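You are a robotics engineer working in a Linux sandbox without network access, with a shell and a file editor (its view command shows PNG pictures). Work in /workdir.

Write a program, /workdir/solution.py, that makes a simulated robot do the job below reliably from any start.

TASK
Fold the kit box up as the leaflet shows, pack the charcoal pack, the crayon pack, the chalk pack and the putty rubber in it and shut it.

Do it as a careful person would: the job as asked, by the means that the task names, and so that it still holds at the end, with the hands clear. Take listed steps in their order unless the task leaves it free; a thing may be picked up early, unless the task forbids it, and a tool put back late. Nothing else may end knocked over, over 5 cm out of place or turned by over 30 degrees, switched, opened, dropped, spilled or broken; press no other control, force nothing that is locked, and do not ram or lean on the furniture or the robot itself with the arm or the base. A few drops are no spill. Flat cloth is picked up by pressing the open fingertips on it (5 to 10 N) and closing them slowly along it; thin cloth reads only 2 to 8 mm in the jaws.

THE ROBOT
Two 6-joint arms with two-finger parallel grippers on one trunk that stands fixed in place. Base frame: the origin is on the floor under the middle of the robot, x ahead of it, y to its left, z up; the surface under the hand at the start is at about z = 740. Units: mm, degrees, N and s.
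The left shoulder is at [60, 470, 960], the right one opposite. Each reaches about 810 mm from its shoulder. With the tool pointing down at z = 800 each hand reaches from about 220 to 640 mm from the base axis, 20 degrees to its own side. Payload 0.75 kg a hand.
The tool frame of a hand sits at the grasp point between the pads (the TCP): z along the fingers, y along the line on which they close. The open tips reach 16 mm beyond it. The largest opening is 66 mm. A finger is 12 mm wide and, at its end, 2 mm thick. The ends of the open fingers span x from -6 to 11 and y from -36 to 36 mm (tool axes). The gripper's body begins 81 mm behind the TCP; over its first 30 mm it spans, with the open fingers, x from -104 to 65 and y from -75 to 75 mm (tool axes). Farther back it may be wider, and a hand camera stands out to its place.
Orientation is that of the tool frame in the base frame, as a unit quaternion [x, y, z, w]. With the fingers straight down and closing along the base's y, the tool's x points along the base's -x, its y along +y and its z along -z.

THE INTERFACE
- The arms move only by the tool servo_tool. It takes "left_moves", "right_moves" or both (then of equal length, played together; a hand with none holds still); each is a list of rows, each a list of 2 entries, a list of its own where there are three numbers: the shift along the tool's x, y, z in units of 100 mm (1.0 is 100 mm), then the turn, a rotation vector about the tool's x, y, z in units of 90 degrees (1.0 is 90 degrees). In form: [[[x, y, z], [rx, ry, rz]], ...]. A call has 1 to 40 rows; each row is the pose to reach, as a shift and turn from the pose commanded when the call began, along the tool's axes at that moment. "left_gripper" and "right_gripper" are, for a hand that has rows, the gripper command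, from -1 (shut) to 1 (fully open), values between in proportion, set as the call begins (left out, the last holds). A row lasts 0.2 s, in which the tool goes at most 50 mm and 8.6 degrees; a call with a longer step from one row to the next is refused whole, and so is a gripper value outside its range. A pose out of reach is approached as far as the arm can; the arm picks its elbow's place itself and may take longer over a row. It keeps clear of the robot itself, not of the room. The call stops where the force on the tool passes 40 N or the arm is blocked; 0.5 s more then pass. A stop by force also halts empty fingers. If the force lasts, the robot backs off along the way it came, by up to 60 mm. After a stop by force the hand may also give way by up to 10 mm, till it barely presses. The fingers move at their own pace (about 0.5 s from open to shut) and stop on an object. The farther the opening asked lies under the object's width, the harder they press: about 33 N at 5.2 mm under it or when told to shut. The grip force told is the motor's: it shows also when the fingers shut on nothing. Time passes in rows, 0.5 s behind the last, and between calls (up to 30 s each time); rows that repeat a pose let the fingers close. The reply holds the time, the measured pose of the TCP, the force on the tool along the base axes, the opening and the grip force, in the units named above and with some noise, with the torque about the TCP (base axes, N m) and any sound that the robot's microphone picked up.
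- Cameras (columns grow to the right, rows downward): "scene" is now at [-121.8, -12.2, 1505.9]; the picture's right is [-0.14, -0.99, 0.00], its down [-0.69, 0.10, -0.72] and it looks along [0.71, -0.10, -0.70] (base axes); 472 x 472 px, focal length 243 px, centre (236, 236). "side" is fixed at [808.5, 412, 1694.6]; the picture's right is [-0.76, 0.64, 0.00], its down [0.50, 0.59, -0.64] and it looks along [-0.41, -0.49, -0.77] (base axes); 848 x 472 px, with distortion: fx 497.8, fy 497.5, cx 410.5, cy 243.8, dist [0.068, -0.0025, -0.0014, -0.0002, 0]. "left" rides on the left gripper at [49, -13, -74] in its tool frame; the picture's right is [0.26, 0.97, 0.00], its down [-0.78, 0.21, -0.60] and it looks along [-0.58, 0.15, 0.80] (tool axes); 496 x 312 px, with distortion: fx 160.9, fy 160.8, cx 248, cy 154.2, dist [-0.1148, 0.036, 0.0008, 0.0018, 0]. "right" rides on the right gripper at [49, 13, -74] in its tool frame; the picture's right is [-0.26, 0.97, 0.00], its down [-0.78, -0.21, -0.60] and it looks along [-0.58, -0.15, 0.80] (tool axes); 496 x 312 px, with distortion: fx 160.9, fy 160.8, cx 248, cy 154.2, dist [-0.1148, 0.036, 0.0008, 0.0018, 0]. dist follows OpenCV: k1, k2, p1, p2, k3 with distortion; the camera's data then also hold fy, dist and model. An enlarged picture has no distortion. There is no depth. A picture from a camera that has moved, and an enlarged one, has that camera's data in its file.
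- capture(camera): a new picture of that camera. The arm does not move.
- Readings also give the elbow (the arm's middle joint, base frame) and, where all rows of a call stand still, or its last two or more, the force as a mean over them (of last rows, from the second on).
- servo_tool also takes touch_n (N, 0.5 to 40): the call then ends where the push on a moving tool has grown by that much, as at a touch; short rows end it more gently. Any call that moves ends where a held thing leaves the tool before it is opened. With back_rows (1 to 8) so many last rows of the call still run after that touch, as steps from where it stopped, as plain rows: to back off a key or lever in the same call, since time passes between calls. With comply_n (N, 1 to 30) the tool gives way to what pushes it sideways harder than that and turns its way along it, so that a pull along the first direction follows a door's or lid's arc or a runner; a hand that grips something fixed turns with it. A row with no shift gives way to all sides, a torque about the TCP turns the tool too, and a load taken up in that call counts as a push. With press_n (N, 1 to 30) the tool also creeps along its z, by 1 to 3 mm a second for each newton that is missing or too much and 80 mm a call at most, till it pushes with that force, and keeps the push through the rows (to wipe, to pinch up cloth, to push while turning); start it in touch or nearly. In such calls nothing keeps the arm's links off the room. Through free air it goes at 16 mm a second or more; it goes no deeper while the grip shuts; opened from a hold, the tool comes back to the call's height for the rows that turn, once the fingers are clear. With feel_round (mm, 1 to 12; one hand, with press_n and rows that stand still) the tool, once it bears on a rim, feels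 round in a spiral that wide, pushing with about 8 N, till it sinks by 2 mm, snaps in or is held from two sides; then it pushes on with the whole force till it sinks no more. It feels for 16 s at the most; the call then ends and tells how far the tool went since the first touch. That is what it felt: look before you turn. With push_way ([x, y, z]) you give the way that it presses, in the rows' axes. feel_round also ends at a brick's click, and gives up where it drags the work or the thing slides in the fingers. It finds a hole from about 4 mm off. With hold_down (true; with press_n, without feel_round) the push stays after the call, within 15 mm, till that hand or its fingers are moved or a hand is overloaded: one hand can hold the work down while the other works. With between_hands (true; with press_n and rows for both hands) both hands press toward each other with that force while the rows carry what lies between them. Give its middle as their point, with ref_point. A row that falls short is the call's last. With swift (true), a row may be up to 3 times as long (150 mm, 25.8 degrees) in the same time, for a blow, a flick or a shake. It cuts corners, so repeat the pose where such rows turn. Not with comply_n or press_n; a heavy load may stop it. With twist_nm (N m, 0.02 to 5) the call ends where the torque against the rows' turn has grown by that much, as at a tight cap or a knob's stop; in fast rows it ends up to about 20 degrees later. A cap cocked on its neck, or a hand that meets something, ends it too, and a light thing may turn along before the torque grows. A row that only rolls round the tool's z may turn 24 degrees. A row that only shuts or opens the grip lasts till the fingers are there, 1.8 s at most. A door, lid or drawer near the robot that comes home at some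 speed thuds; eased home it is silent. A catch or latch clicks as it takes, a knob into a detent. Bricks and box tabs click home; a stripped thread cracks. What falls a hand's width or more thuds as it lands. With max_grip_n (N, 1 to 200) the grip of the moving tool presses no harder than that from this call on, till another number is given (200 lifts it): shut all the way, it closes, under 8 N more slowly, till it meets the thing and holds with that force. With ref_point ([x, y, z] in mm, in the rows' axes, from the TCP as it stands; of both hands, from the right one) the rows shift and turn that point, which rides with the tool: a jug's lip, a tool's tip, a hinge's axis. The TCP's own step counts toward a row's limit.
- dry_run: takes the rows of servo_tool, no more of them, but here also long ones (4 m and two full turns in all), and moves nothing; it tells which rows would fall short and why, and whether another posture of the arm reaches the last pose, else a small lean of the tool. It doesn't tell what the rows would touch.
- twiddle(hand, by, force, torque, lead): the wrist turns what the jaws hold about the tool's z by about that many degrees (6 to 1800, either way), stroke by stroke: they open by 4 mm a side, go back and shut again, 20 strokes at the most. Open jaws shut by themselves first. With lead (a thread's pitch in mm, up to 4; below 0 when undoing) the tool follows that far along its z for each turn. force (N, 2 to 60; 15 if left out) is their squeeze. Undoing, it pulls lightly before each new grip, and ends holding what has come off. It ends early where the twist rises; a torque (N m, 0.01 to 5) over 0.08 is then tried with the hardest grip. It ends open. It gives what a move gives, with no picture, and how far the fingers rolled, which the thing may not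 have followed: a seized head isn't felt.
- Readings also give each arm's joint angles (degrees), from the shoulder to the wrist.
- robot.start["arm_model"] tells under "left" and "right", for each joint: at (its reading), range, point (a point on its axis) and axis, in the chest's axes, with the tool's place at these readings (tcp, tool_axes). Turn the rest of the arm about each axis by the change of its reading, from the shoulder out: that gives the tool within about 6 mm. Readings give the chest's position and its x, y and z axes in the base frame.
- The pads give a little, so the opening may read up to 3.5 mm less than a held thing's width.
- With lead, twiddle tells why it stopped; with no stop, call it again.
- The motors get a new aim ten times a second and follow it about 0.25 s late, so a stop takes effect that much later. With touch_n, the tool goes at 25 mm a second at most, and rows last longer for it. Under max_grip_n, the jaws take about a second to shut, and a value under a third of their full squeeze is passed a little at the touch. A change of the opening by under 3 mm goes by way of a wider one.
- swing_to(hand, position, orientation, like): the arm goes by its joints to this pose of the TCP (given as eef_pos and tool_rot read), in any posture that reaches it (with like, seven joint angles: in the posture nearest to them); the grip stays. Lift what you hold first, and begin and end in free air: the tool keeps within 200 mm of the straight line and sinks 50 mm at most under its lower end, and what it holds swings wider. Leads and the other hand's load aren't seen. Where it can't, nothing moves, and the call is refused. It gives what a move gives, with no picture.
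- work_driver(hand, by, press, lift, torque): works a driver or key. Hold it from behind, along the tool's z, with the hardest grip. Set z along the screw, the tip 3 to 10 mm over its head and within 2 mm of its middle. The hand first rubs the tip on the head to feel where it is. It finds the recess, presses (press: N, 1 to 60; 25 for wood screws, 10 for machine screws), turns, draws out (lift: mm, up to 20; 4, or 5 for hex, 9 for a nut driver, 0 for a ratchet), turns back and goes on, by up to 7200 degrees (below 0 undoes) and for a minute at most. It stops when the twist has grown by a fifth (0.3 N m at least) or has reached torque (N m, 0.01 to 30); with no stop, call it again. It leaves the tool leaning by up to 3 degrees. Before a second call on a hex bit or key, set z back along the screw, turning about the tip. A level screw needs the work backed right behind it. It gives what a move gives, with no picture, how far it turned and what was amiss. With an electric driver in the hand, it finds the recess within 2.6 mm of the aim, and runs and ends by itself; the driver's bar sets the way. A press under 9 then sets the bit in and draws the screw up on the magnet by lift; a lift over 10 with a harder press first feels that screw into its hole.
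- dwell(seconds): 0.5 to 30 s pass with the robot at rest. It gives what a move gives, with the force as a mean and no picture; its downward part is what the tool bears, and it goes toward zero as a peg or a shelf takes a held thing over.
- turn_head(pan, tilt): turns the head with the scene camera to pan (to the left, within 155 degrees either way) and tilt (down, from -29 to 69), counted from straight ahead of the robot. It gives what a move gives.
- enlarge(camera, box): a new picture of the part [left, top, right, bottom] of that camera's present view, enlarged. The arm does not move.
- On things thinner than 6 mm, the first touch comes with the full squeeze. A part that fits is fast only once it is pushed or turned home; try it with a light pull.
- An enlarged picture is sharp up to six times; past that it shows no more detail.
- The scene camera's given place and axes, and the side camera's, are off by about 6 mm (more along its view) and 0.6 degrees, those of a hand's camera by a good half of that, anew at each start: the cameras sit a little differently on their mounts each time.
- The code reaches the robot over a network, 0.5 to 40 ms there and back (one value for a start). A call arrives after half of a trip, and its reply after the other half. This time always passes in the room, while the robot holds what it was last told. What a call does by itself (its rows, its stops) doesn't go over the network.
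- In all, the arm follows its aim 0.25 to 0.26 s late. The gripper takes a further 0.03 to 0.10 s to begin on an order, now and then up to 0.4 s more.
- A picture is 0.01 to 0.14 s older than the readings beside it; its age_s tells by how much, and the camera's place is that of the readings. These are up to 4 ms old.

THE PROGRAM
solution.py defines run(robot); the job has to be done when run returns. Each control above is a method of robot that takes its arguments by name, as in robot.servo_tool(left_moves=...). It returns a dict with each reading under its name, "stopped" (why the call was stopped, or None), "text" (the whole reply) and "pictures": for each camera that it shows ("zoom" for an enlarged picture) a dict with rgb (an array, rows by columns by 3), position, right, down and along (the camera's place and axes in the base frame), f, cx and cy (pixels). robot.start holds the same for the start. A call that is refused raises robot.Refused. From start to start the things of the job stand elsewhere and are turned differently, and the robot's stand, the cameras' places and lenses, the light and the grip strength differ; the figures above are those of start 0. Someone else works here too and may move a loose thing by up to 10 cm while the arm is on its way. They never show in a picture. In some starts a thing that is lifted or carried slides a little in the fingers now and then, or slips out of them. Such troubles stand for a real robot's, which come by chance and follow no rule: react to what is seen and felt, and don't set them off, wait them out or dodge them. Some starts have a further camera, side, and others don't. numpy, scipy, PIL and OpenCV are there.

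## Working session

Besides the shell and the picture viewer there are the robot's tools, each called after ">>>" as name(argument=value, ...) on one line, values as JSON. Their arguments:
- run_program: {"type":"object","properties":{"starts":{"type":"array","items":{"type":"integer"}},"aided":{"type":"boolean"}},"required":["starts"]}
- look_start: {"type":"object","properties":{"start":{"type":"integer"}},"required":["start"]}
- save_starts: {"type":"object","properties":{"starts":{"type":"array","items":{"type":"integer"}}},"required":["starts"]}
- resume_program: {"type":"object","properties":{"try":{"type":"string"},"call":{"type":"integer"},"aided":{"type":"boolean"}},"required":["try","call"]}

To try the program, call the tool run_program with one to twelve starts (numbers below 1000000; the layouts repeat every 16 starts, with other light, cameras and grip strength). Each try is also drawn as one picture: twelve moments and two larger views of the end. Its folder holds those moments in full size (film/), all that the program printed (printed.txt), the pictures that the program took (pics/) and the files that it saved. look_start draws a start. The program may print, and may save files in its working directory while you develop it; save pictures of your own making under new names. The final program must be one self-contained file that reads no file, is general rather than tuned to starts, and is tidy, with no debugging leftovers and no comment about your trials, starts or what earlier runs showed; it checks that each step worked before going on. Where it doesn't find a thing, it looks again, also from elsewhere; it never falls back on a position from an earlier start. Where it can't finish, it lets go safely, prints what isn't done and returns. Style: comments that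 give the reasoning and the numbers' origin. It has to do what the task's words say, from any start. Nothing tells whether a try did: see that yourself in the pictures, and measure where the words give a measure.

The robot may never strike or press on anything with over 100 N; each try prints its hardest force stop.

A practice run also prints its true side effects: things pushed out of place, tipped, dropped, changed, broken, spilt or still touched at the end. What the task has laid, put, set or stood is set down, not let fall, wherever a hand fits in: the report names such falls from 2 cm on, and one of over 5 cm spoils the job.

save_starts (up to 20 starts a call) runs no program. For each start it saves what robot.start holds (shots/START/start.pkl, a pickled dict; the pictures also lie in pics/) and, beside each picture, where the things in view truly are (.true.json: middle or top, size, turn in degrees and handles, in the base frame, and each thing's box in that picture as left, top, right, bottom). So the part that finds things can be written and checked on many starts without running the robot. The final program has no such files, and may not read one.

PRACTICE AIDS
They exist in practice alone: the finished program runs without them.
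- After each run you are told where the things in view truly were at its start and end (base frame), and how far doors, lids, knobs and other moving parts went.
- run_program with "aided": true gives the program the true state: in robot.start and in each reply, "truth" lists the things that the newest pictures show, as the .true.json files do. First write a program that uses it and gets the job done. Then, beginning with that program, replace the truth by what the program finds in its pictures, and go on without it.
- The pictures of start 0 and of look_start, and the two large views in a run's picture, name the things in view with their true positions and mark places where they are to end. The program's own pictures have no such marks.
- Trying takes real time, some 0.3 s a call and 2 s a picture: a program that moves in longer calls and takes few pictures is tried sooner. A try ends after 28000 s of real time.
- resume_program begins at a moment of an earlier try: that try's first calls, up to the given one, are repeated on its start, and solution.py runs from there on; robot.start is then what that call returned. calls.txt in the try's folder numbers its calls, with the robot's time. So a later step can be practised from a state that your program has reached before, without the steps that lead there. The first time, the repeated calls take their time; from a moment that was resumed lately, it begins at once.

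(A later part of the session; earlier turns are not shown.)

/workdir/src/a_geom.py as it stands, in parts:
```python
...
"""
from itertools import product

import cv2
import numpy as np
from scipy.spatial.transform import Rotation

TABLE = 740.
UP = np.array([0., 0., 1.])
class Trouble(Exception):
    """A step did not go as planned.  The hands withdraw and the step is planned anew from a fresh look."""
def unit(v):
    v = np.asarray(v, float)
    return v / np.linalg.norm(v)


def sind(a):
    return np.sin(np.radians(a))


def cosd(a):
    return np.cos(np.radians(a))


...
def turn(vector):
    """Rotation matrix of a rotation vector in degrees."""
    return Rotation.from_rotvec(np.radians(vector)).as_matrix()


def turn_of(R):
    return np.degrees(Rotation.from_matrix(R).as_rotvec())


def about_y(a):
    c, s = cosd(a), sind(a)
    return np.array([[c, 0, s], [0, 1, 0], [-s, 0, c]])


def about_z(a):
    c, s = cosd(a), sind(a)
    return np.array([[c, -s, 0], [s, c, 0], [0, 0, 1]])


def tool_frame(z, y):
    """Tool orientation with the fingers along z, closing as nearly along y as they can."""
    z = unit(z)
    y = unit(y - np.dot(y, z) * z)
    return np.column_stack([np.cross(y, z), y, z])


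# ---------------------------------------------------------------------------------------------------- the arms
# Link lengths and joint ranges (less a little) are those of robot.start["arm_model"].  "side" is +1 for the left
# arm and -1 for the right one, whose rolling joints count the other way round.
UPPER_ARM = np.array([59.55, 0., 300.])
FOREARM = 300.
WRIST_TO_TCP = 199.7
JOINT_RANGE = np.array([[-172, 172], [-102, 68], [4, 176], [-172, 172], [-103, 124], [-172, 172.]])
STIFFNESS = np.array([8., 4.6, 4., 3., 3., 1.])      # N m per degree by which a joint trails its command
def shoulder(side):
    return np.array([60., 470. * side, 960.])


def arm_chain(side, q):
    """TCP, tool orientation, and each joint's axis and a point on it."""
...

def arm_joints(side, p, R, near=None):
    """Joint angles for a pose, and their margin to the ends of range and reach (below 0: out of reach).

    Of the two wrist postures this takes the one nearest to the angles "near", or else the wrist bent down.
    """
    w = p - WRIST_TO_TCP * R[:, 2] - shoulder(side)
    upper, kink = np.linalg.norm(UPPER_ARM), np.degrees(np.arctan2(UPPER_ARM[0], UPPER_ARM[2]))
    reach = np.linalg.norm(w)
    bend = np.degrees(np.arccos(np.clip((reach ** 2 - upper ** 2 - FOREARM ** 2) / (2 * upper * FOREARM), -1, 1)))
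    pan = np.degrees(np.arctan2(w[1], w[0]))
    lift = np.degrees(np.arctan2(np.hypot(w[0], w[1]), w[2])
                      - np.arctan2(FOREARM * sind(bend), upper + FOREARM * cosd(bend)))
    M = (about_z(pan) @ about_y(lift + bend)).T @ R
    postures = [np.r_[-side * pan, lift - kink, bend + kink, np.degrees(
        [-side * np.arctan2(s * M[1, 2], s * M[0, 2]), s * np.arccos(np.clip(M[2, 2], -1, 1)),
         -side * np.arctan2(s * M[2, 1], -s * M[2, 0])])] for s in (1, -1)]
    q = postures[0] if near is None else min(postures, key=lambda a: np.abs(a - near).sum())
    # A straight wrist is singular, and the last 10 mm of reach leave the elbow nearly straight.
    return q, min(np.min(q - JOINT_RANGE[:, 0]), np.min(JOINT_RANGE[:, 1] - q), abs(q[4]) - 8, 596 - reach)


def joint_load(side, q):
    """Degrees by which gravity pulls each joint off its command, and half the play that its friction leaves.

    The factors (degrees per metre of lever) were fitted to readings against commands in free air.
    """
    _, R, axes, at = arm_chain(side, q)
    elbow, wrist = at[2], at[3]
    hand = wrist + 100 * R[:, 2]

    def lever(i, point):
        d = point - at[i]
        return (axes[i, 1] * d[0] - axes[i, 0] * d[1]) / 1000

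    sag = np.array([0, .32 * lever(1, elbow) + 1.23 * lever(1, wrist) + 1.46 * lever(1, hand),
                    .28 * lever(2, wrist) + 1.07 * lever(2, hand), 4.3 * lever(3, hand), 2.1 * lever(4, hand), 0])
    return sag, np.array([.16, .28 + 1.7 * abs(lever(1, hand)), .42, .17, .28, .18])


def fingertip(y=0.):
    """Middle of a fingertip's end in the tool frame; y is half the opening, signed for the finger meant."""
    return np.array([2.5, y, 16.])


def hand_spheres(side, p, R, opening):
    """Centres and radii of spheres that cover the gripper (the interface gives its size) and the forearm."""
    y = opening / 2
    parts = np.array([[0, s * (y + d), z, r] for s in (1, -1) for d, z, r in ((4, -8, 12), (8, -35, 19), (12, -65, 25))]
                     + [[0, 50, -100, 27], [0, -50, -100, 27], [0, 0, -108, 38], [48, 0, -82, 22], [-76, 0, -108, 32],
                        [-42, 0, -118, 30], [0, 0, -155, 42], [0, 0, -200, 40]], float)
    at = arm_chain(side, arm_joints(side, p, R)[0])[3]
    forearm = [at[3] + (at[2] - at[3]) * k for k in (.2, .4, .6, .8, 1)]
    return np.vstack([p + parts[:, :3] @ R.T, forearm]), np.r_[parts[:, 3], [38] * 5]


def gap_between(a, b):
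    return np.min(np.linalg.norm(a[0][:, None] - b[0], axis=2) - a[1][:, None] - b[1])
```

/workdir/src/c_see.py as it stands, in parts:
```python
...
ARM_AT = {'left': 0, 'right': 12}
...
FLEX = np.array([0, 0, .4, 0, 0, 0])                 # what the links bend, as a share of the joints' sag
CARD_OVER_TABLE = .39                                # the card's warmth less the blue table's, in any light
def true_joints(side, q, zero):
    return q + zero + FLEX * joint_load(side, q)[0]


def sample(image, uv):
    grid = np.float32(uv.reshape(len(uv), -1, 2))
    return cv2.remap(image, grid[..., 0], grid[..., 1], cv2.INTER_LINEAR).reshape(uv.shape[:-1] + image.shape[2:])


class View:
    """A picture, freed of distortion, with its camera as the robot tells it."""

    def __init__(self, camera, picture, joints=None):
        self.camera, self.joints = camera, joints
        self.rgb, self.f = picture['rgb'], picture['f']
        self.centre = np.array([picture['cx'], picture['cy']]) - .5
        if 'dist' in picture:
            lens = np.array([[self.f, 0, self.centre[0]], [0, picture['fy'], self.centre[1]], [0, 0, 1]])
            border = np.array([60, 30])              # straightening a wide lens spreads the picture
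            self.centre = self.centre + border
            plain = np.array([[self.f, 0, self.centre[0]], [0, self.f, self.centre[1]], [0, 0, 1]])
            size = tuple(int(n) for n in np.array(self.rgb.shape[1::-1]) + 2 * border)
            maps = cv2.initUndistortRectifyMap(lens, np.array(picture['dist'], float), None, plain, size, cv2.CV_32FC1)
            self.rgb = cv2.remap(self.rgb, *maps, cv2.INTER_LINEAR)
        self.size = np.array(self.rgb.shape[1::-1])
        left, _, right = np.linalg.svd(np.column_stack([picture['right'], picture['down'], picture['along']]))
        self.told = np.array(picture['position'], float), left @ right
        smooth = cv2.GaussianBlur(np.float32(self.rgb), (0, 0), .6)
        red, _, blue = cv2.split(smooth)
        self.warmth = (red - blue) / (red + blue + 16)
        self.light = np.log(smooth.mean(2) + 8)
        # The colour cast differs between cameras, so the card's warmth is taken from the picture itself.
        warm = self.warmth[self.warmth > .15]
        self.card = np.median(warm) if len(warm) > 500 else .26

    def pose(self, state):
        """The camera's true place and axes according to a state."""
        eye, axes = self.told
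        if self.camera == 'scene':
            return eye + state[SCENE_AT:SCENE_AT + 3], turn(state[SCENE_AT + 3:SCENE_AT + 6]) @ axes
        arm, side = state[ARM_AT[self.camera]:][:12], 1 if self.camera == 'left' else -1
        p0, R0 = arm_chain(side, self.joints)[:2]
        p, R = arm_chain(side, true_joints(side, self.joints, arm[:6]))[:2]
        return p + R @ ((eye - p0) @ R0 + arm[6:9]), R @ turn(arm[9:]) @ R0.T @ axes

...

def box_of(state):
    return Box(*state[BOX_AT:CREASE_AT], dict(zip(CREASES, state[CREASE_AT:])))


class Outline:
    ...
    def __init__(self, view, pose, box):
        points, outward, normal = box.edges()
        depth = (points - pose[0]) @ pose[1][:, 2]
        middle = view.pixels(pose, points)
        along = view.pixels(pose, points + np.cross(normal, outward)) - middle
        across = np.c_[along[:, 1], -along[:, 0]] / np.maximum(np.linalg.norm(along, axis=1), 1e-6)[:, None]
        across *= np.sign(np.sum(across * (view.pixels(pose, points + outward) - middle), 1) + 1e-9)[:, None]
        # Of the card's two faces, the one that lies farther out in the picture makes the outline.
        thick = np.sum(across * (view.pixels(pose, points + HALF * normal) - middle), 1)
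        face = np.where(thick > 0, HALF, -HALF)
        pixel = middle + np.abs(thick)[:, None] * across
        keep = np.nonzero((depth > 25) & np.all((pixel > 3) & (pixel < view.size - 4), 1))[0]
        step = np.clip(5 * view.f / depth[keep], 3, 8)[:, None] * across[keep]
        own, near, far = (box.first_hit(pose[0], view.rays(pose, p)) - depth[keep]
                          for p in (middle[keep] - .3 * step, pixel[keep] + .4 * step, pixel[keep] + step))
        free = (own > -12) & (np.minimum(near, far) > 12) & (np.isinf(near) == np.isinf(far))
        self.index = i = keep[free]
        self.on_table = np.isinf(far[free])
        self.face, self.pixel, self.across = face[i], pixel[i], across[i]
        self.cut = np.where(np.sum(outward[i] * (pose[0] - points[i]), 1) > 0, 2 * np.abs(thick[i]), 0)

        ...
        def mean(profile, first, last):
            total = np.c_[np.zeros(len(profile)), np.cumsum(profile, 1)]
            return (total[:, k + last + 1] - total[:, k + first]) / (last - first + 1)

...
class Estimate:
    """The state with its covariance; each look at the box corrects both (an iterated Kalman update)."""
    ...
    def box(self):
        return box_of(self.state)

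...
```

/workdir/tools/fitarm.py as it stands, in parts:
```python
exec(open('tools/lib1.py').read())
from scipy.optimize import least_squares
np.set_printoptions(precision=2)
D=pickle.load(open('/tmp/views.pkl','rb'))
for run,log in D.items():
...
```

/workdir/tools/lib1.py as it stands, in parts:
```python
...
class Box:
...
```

```bash
cd /workdir; python - <<'E'
import re
s=open('src/a_geom.py').read()
s=s.replace('''from itertools import product
''','''from collections import namedtuple
from itertools import product
''')
s=s.replace('''from scipy.spatial.transform import Rotation
''','''from scipy.optimize import least_squares
from scipy.spatial.transform import Rotation
''')
a=s.index('def arm_joints'); b=s.index('def joint_load')
s=s[:a]+'''def arm_joints(side, p, R):
    """Joint angles for a pose with the wrist bent down, and their margin to the ends of range and reach."""
    w = p - WRIST_TO_TCP * R[:, 2] - shoulder(side)
    upper, kink = np.linalg.norm(UPPER_ARM), np.degrees(np.arctan2(UPPER_ARM[0], UPPER_ARM[2]))
    reach = np.linalg.norm(w)
    bend = np.degrees(np.arccos(np.clip((reach ** 2 - upper ** 2 - FOREARM ** 2) / (2 * upper * FOREARM), -1, 1)))
    pan = np.degrees(np.arctan2(w[1], w[0]))
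    lift = np.degrees(np.arctan2(np.hypot(w[0], w[1]), w[2])
                      - np.arctan2(FOREARM * sind(bend), upper + FOREARM * cosd(bend)))
    M = (about_z(pan) @ about_y(lift + bend)).T @ R
    q = np.r_[-side * pan, lift - kink, bend + kink, np.degrees(
        [-side * np.arctan2(M[1, 2], M[0, 2]), np.arccos(np.clip(M[2, 2], -1, 1)),
         -side * np.arctan2(M[2, 1], -M[2, 0])])]
    # The last 10 mm of reach leave the elbow nearly straight; 3 mm of reach count as a degree.
    return q, min(np.min(q - JOINT_RANGE[:, 0]), np.min(JOINT_RANGE[:, 1] - q), (596 - reach) / 3)


'''+s[b:]
s=s.replace("[-172, 172], [-103, 124], [-172, 172.]])","[-150, 150], [10, 122], [-168, 168.]])")
s=s.replace("""# Link lengths and joint ranges (less a little) are those of robot.start["arm_model"].  "side" is +1 for the left
# arm and -1 for the right one, whose rolling joints count the other way round.""","""# Link lengths and joint ranges (less a little) are those of robot.start["arm_model"]; the wrist is kept off its
# straight, singular posture.  "side" is +1 for the left arm and -1 for the right one, whose rolling joints count
# the other way round.""")
s=s.replace("for d, z, r in ((4, -8, 12), (8, -35, 19), (12, -65, 25))]","for d, z, r in FINGER]")
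s=s.replace('''def hand_spheres(side''','''FINGER = ((2, 10, 6), (4, -8, 12), (8, -35, 19), (12, -65, 25))     # spheres: outward of the pad, along z, radius


def hand_spheres(side''')
open('src/a_geom.py','w').write(s)
E
cat > src/d_move.py <<'E'
# ---------------------------------------------------------------------------------------------------- moving
OPEN = 66.
# A true pose of the TCP, with the force that the hand is to exert there.
Pose = namedtuple('Pose', 'p R push', defaults=[np.zeros(3)])


def tip_at(point, R, y=0., push=(0., 0., 0.)):
    """The pose that brings a fingertip (see fingertip) to a point."""
    return Pose(point - R @ fingertip(y), R, np.array(push, float))


def shifted(pose, by):
    """The pose moved by a vector, exerting no force."""
    return Pose(pose.p + by, pose.R)


def between(a, b, share):
    return Pose(a.p + share * (b.p - a.p), a.R @ turn(share * turn_of(a.R.T @ b.R)), a.push + share * (b.push - a.push))


def rows_needed(a, b, shift, rotation):
    return int(np.ceil(max(1, np.linalg.norm(b.p - a.p) / shift, np.linalg.norm(turn_of(a.R.T @ b.R)) / rotation,
                           np.linalg.norm(b.push - a.push) / 5)))


class Hand:
    """One arm: what is read of it, where it is meant to be, and the command that brings it there."""

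    def __init__(self, name, known):
        self.name, self.side, self.known = name, 1 if name == 'left' else -1, known
        self.opening = OPEN
        self.play = np.zeros(6)          # which side of its friction band each joint was last driven to, -1 to 1

    def note(self, reply):
        self.read = arm_joints(self.side, np.array(reply[self.name + '_eef_pos'], float),
                               Rotation.from_quat(reply[self.name + '_tool_rot']).as_matrix())[0]
        self.width = reply[self.name + '_width']
        self.force = np.array(reply[self.name + '_ft_force'], float)

    @property
    def zero(self):
        return self.known.state[ARM_AT[self.name]:][:6]

    @property
    def now(self):
        return Pose(*arm_chain(self.side, true_joints(self.side, self.read, self.zero))[:2])

    def restart(self):
        """Takes the arm's command to be where it stands, as at the start or after a stop."""
        self.aim, self.joints, self.play = self.now, self.read, np.zeros(6)
        self.sent = Pose(*arm_chain(self.side, self.read - joint_load(self.side, self.read)[0])[:2])
        self.adrift = True

    def command(self, pose):
        """The command for a true pose, ahead of it by what gravity, friction and the push take off the soft joints."""
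        q = arm_joints(self.side, pose.p, pose.R)[0]
        _, _, axes, at = arm_chain(self.side, q)
        sag, friction = joint_load(self.side, q)
        q = q - self.zero - FLEX * sag
        self.play = np.clip(self.play + (q - self.joints) / .15, -1, 1)
        self.aim, self.joints = pose, q
        torque = np.sum(axes * np.cross(pose.p - at, pose.push), 1) / 1000
        return Pose(*arm_chain(self.side, q - sag + self.play * friction + torque / STIFFNESS)[:2])

    def margin(self, pose):
        return arm_joints(self.side, pose.p, pose.R)[1]

    def spheres(self, pose=None, opening=None):
        pose = pose or self.now
        return hand_spheres(self.side, pose.p, pose.R, self.opening if opening is None else opening)


class Rig:
    """Both arms, and what they must keep clear of."""

    def __init__(self, robot):
        self.robot, self.known = robot, Estimate()
        self.hands = Hand('left', self.known), Hand('right', self.known)
        self.leaflet = None              # a point of its foot, and the way from there into it
        self.box_found = False
        for hand in self.hands:
            hand.note(robot.start)
            hand.restart()

    def call(self, control, **arguments):
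        reply = getattr(self.robot, control)(**arguments)
        if 'left_eef_pos' in reply:
            for hand in self.hands:
                hand.note(reply)
        return reply

    def other(self, hand):
        return self.hands[hand is self.hands[0]]

    def move(self, hand, way, opening=None, step=20., **options):
        """Moves a hand along straight lines through the poses, by step mm a row, and returns the last reply."""
        poses = [hand.aim]
        for pose in way:
            last, count = poses[-1], rows_needed(poses[-1], pose, step, 5.5)
            poses += [between(last, pose, (i + 1) / count) for i in range(count)]
        if min(hand.margin(pose) for pose in poses[1:]) < min(-2, hand.margin(hand.aim) - 1):
            raise Trouble('a pose is out of reach')
        commands = [hand.sent]
        for pose in poses[1:]:
            last, command = commands[-1], hand.command(pose)
            count = rows_needed(last, command, 48, 8.3)              # the interface's limits for a row
            commands += [between(last, command, (i + 1) / count) for i in range(count)]
        if opening is not None:
            hand.opening = opening
            options[hand.name + '_gripper'] = float(np.clip(2 * opening / OPEN - 1, -1, 1))
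        for first in range(1, len(commands), 40):
            part, (p, R, _) = commands[first:first + 40], hand.sent
            options[hand.name + '_moves'] = [[((c.p - p) @ R / 100).tolist(), (turn_of(R.T @ c.R) / 90).tolist()]
                                             for c in part]
            reply = self.call('servo_tool', **options)
            hand.sent = part[-1]
            if reply['stopped']:
                hand.restart()
                raise Trouble('the %s hand was stopped (%s)' % (hand.name, reply['stopped']))
        return reply

    def grip(self, hand, opening, force=200):
        return self.move(hand, [hand.aim] * 4, opening, max_grip_n=force)

    def wait(self, seconds):
        return self.call('dwell', seconds=float(seconds))

    def clearance(self, hand, pose, opening=None, box=None, ignore=()):
        """Least gap from a hand at this pose to the card, the other arm, the robot's plate and the leaflet."""
        spheres = centres, radii = hand.spheres(pose, opening)
        # The plate that carries the arms ends at x = 185 and z = 838.
        gaps = [gap_between(spheres, self.other(hand).spheres()),
                np.min(np.maximum(centres[:, 0] - 185, centres[:, 2] - 838) - radii)]
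        if self.box_found:
            gaps.append((box or self.known.box).clearance(spheres, ignore))
        if self.leaflet is not None:
            # It is 420 mm wide and 300 mm high, and leans back by about a quarter of its height.
            foot, into = self.leaflet
            off = centres - foot
            gaps.append(np.min(np.max([.25 * off[:, 2] - off @ into, off[:, 2] - 300,
                                       np.abs(off @ np.cross(UP, into)) - 220], 0) - radii))
        return min(gaps)

    def route(self, hand, goal, height, opening):
        """Poses to the goal, evenly by the joints, at this height over the table at least, and their clearance."""
        stations = [hand.aim] + [shifted(pose, max(0, TABLE + height - pose.p[2]) * UP) for pose in (hand.aim, goal)]
        joints = [arm_joints(hand.side, pose.p, pose.R)[0] for pose in stations + [goal]]
        for q in joints[1:3]:
            q[2] = max(q[2], 36)         # a raised pose may be out of reach; the elbow stays bent all the same
            q[:] = np.clip(q, *JOINT_RANGE.T)
        poses = []
        for a, b in zip(joints, joints[1:]):
            count = int(np.ceil(np.max(np.abs(b - a) / [2.8, 2.8, 3.5, 4.5, 4.5, 4.5])))
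            poses += [Pose(*arm_chain(hand.side, a + (b - a) * (i + 1) / count)[:2]) for i in range(count)]
        poses.append(goal)
        return poses, min(min(self.clearance(hand, pose, opening), pose.p[2] - TABLE - 30) for pose in poses[::2])

    def travel(self, hand, goal, opening=None, height=0):
        """Goes through free air to a pose, by the lowest way that is clear."""
        wide = max(hand.opening, opening or 0)
        need = min(20, *(min(self.clearance(hand, pose, wide), pose.p[2] - TABLE - 30) for pose in (hand.aim, goal))) - 3
        for over in (height, 130, 190, 260, 330):
            poses, clear = self.route(hand, goal, max(over, height), wide)
            if clear >= need:
                break
        else:
            raise Trouble('no clear way for the %s hand' % hand.name)
        self.move(hand, poses, opening, step=36)
        if hand.adrift and self.clearance(hand, goal) > 40 and goal.p[2] > TABLE + 100:
            self.anchor(hand)

    def anchor(self, hand):
        """Rows are relative to the last command, so an unknown one is replaced here by an absolute one."""
        try:
            self.call('swing_to', hand=hand.name, position=hand.sent.p.tolist(),
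                      orientation=Rotation.from_matrix(hand.sent.R).as_quat().tolist(),
                      like=np.insert(hand.read, 2, 0).tolist())
            hand.adrift = False
        except self.robot.Refused:
            pass

    def park(self, hand):
        """Beside the table's middle and high up, where the hand hides nothing from the scene camera."""
        goal = Pose(np.array([280., 520. * hand.side, 1020.]), tool_frame(-UP, np.array([0., 1., 0.])))
        if hand.adrift or np.linalg.norm(hand.aim.p - goal.p) > 20:
            self.travel(hand, goal)


E
python - <<'E'
import re
s=open('/workdir/src/c_see.py').read()
a=s.index("        # The colour cast differs"); b=s.index("    def pose(self, state)")
s=s[:a]+'''        # The colour cast differs between cameras, so the card's warmth is taken from the table's middle in the picture.
        spots = np.array(list(product(range(230, 570, 8), range(-400, 400, 8), [TABLE])))
        warm = sample(self.warmth, self.pixels(self.told, spots))
        self.card = np.percentile(warm[warm > .13], 60) if np.sum(warm > .13) > 30 else .27

'''+s[b:]
s=s.replace('''        red, _, blue = cv2.split(smooth)
''','''        red, green, blue = cv2.split(smooth)
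''').replace('''        self.light = np.log''','''        self.green = (2 * green - red - blue) / (2 * green + red + blue + 32)
        self.light = np.log''')
s=s.replace('''    def __init__(self, camera, picture, joints=None):
        self.camera, self.joints = camera, joints
''','''    def __init__(self, camera, picture, joints, spheres):
        self.camera, self.joints, self.spheres = camera, joints, spheres
''')
s=s.replace('''

def box_of(state):''','''
    def hidden(self, pose, points):
        """Which points the arms may hide."""
        centres, radii = self.spheres[0] - pose[0], self.spheres[1]
        apart = np.linalg.norm(centres, axis=1)
        sight = points - pose[0]
        far = np.linalg.norm(sight, axis=1)[:, None]
        along = sight @ centres.T / far
        return np.any((apart > 1.3 * radii) & (along > 0) & (along < far) & (apart ** 2 - along ** 2 < radii ** 2), 1)


def box_of(state):''')
s=s.replace("np.all((pixel > 3) & (pixel < view.size - 4), 1))[0]","np.all((pixel > 3) & (pixel < view.size - 4), 1)\n                          & ~view.hidden(pose, points))[0]")
s=s.replace('''    grid = np.float32(uv.reshape(len(uv), -1, 2))
''','''    grid = np.float32(np.clip(uv, -9, 9999).reshape(len(uv), -1, 2))
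''')
open('/workdir/src/c_see.py','w').write(s)
E
cat > src/c2_find.py <<'E'
# ---------------------------------------------------------------------------------------------------- finding
CELL = 4.                                            # mm per cell of the table's map
MAP_X, MAP_Y = np.arange(60, 900, CELL), np.arange(-800, 800, CELL)


def table_map(view, pose):
    """Warmth (less the card's), greenness and lightness of the picture, laid on the table's plane."""
    spots = np.dstack([*np.meshgrid(MAP_X, MAP_Y, indexing='ij'), np.full((len(MAP_X), len(MAP_Y)), TABLE)])
    pixels = view.pixels(pose, spots)
    return sample(view.warmth, pixels) - view.card, sample(view.green, pixels), sample(view.light, pixels)


def find_box(view, pose, box, yaws):
    """Position and yaw at which the box's shadow, as cast from the camera, best covers the card in the picture."""
    warmth, green, light = table_map(view, pose)
    table = warmth < -.8 * CARD_OVER_TABLE
    card = (np.abs(warmth) < .1) & (np.abs(green - .01) < .06) & (light > np.median(light[table]) - .5)
    half = int(430 / CELL)
    votes = cv2.copyMakeBorder(np.float32(card) - np.float32(table), *[half] * 4, cv2.BORDER_CONSTANT)
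    best = -np.inf, None
    for yaw in yaws:
        shape, trial = np.zeros((2 * half + 1,) * 2, np.uint8), Box(*box.origin[:2], yaw, box.angles)
        for name, (_, _, _, outline) in PANELS.items():
            rays = np.array([trial.on(name, *corner) for corner in outline]) - pose[0]
            corners = (pose[0] + rays * (TABLE - pose[0][2]) / rays[:, 2:] - trial.origin)[:, 1::-1] / CELL + half
            cv2.fillPoly(shape, [np.int32(np.round(corners * 16))], 1, shift=4)
        # Card counts inside the shape, table in a band round it.
        score = cv2.matchTemplate(votes, np.float32(2. * shape - cv2.dilate(shape, np.ones((15, 15)))), cv2.TM_CCORR)
        i, j = np.unravel_index(np.argmax(score), score.shape)
        best = max(best, (score[i, j] / shape.sum(), (MAP_X[i], MAP_Y[j], yaw)), key=lambda found: found[0])
    return best


def find_leaflet(view, pose):
    """Middle of the leaflet's foot and the way into it: the near border of the pale patch behind the work."""
    warmth, green, light = table_map(view, pose)
    table = warmth < -.8 * CARD_OVER_TABLE
    pale = (warmth > -.27) & (warmth < -.08) & (np.abs(green) < .05) & (light > np.median(light[table]))
    pale &= (MAP_X > 480)[:, None] & (np.abs(MAP_Y) < 480)
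    pale = cv2.morphologyEx(np.uint8(pale), cv2.MORPH_OPEN, np.ones((4, 4)))
    pale = cv2.morphologyEx(pale, cv2.MORPH_CLOSE, np.ones((9, 9)))
    near = np.where(pale.any(0), MAP_X[pale.argmax(0)], np.inf)
    columns = np.nonzero(near < 780)[0]
    best = np.zeros(0, int)
    for a, b in product(columns[::4], repeat=2):
        if 80 < MAP_Y[b] - MAP_Y[a] < 420 and abs(near[b] - near[a]) < .5 * (MAP_Y[b] - MAP_Y[a]):
            off = near[columns] - near[a] - (near[b] - near[a]) * (columns - a) / (b - a)
            if np.sum(np.abs(off) < 7) > len(best) and np.mean(off < -15) < .1:
                best = columns[np.abs(off) < 7]
    if len(best) < 150 / CELL:
        return None
    slope, x = np.polyfit(MAP_Y[best], near[best], 1)
    y = np.mean(np.percentile(MAP_Y[best], [3, 97]))
    return np.array([x + slope * y, y, TABLE]), unit([1, -slope, 0])


E
cat > tools/load.py <<'E'
import glob
SRC=''.join(open(f).read() for f in [f'/workdir/src/{n}.py' for n in 'a_geom b_card c_see c2_find d_move e_job'.split()] if glob.glob(f))
exec(SRC)
import pickle, json, time
np.set_printoptions(precision=1,suppress=True,linewidth=200)
def truth_of(n):
    T={}
    for f in glob.glob(f'/workdir/shots/{n}/pics/*.true.json'):
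        for t in json.load(open(f))['things']: T[t['name']]=t
    return T
E
cat > /tmp/t1.py <<'E'
exec(open('/workdir/tools/load.py').read())
for n in list(range(16))+[100,117,134,151,168,185,202,219]:
    st=pickle.load(open(f'/workdir/shots/{n}/start.pkl','rb')); T=truth_of(n)
    v=View('scene',st['pictures']['scene'],None,(np.zeros((0,3)),np.zeros(0))); t=time.time()
    sc,pl=find_box(v,v.told,Box(400,0,0,{}),np.arange(-180,180,4))
    print(n,round(v.card,2),round(sc,2),np.array(pl),T['kit box']['centre'][:2],T['kit box']['yaw'],find_leaflet(v,v.told),round(time.time()-t,1))
E
python /tmp/t1.py
```

```text
0 0.2 1.27 [ 448. -160. -160.] [452.0, -152.0] -159.0 (array([ 715.7, -198. ,  740. ]), array([ 1. , -0.1,  0. ])) 0.8
1 0.26 1.14 [424.  60. 164.] [429.0, 60.0] 165.0 None 0.8
2 0.29 1.17 [388. 160. 172.] [378.0, 162.0] 173.0 None 0.7
3 0.24 1.06 [460.  48.  12.] [463.0, 29.0] 12.0 (array([687. , 304.5, 740. ]), array([ 1. , -0.2,  0. ])) 0.7
4 0.27 1.19 [ 424.   36. -164.] [412.0, 35.0] -165.0 (array([772.3, -44. , 740. ]), array([1., 0., 0.])) 0.6
5 0.28 1.14 [420. 188. 152.] [416.0, 188.0] 151.0 (array([685.8, 192. , 740. ]), array([ 1. , -0.2,  0. ])) 0.6
6 0.24 1.14 [380.  52. 176.] [377.0, 61.0] 176.0 (array([542.4, -24.7, 740. ]), array([1. , 0.1, 0. ])) 0.7
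7 0.28 1.19 [384.  68. 176.] [398.0, 74.0] 174.0 (array([592.3, -80. , 740. ]), array([ 1. , -0.1,  0. ])) 0.6
8 0.32 1.25 [ 380.   -4. -160.] [393.0, 0.0] -160.0 (array([675.5,   2. , 740. ]), array([1., 0., 0.])) 0.7
9 0.29 1.15 [ 388. -140.  168.] [380.0, -148.0] 170.0 (array([ 662.9, -130. ,  740. ]), array([1., 0., 0.])) 0.7
10 0.27 1.15 [424.  84. 160.] [420.0, 89.0] 162.0 (array([690.8,  26. , 740. ]), array([ 1. , -0.3,  0. ])) 0.7
11 0.28 1.13 [356.  80. 172.] [368.0, 75.0] 173.0 (array([641.9,  28. , 740. ]), array([ 1. , -0.2,  0. ])) 0.7
12 0.29 1.05 [ 324.  124. -172.] [316.0, 138.0] -172.0 (array([622.6,  48. , 740. ]), array([1., 0., 0.])) 0.7
13 0.25 1.21 [ 376.  -12. -168.] [373.0, -8.0] -167.0 (array([ 633.1, -128. ,  740. ]), array([ 1., -0.,  0.])) 0.7
14 0.29 0.96 [ 292.  100. -172.] [289.0, 89.0] -172.0 (array([589.7,   8. , 740. ]), array([ 1. , -0.1,  0. ])) 0.7
15 0.31 1.09 [ 328.    0. -156.] [326.0, 1.0] -157.0 (array([577.,   0., 740.]), array([1. , 0.1, 0. ])) 0.6
100 0.3 1.19 [ 400.   28. -164.] [412.0, 35.0] -165.0 None 0.6
117 0.27 1.08 [428. 188. 152.] [416.0, 188.0] 151.0 (array([692.9, 196. , 740. ]), array([ 1. , -0.2,  0. ])) 0.8
134 0.29 1.17 [384.  68. 176.] [377.0, 61.0] 176.0 (array([569.2, -30. , 740. ]), array([ 1. , -0.1,  0. ])) 0.7
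151 0.21 1.19 [408.  76. 172.] [398.0, 74.0] 174.0 (array([617.1, -80. , 740. ]), array([ 1. , -0.1,  0. ])) 0.8
168 0.28 1.22 [ 388.   -4. -160.] [393.0, 0.0] -160.0 (array([687.5, -56. , 740. ]), array([1., 0., 0.])) 0.7
185 0.29 1.15 [ 372. -156.  172.] [380.0, -148.0] 170.0 (array([ 647.8, -204. ,  740. ]), array([1., 0., 0.])) 0.6
202 0.26 1.17 [416.  84. 164.] [420.0, 89.0] 162.0 (array([690.1,  26. , 740. ]), array([ 1. , -0.3,  0. ])) 0.7
219 0.26 1.13 [376.  80. 176.] [368.0, 75.0] 173.0 (array([667.,  38., 740.]), array([ 1. , -0.2,  0. ])) 0.7
```

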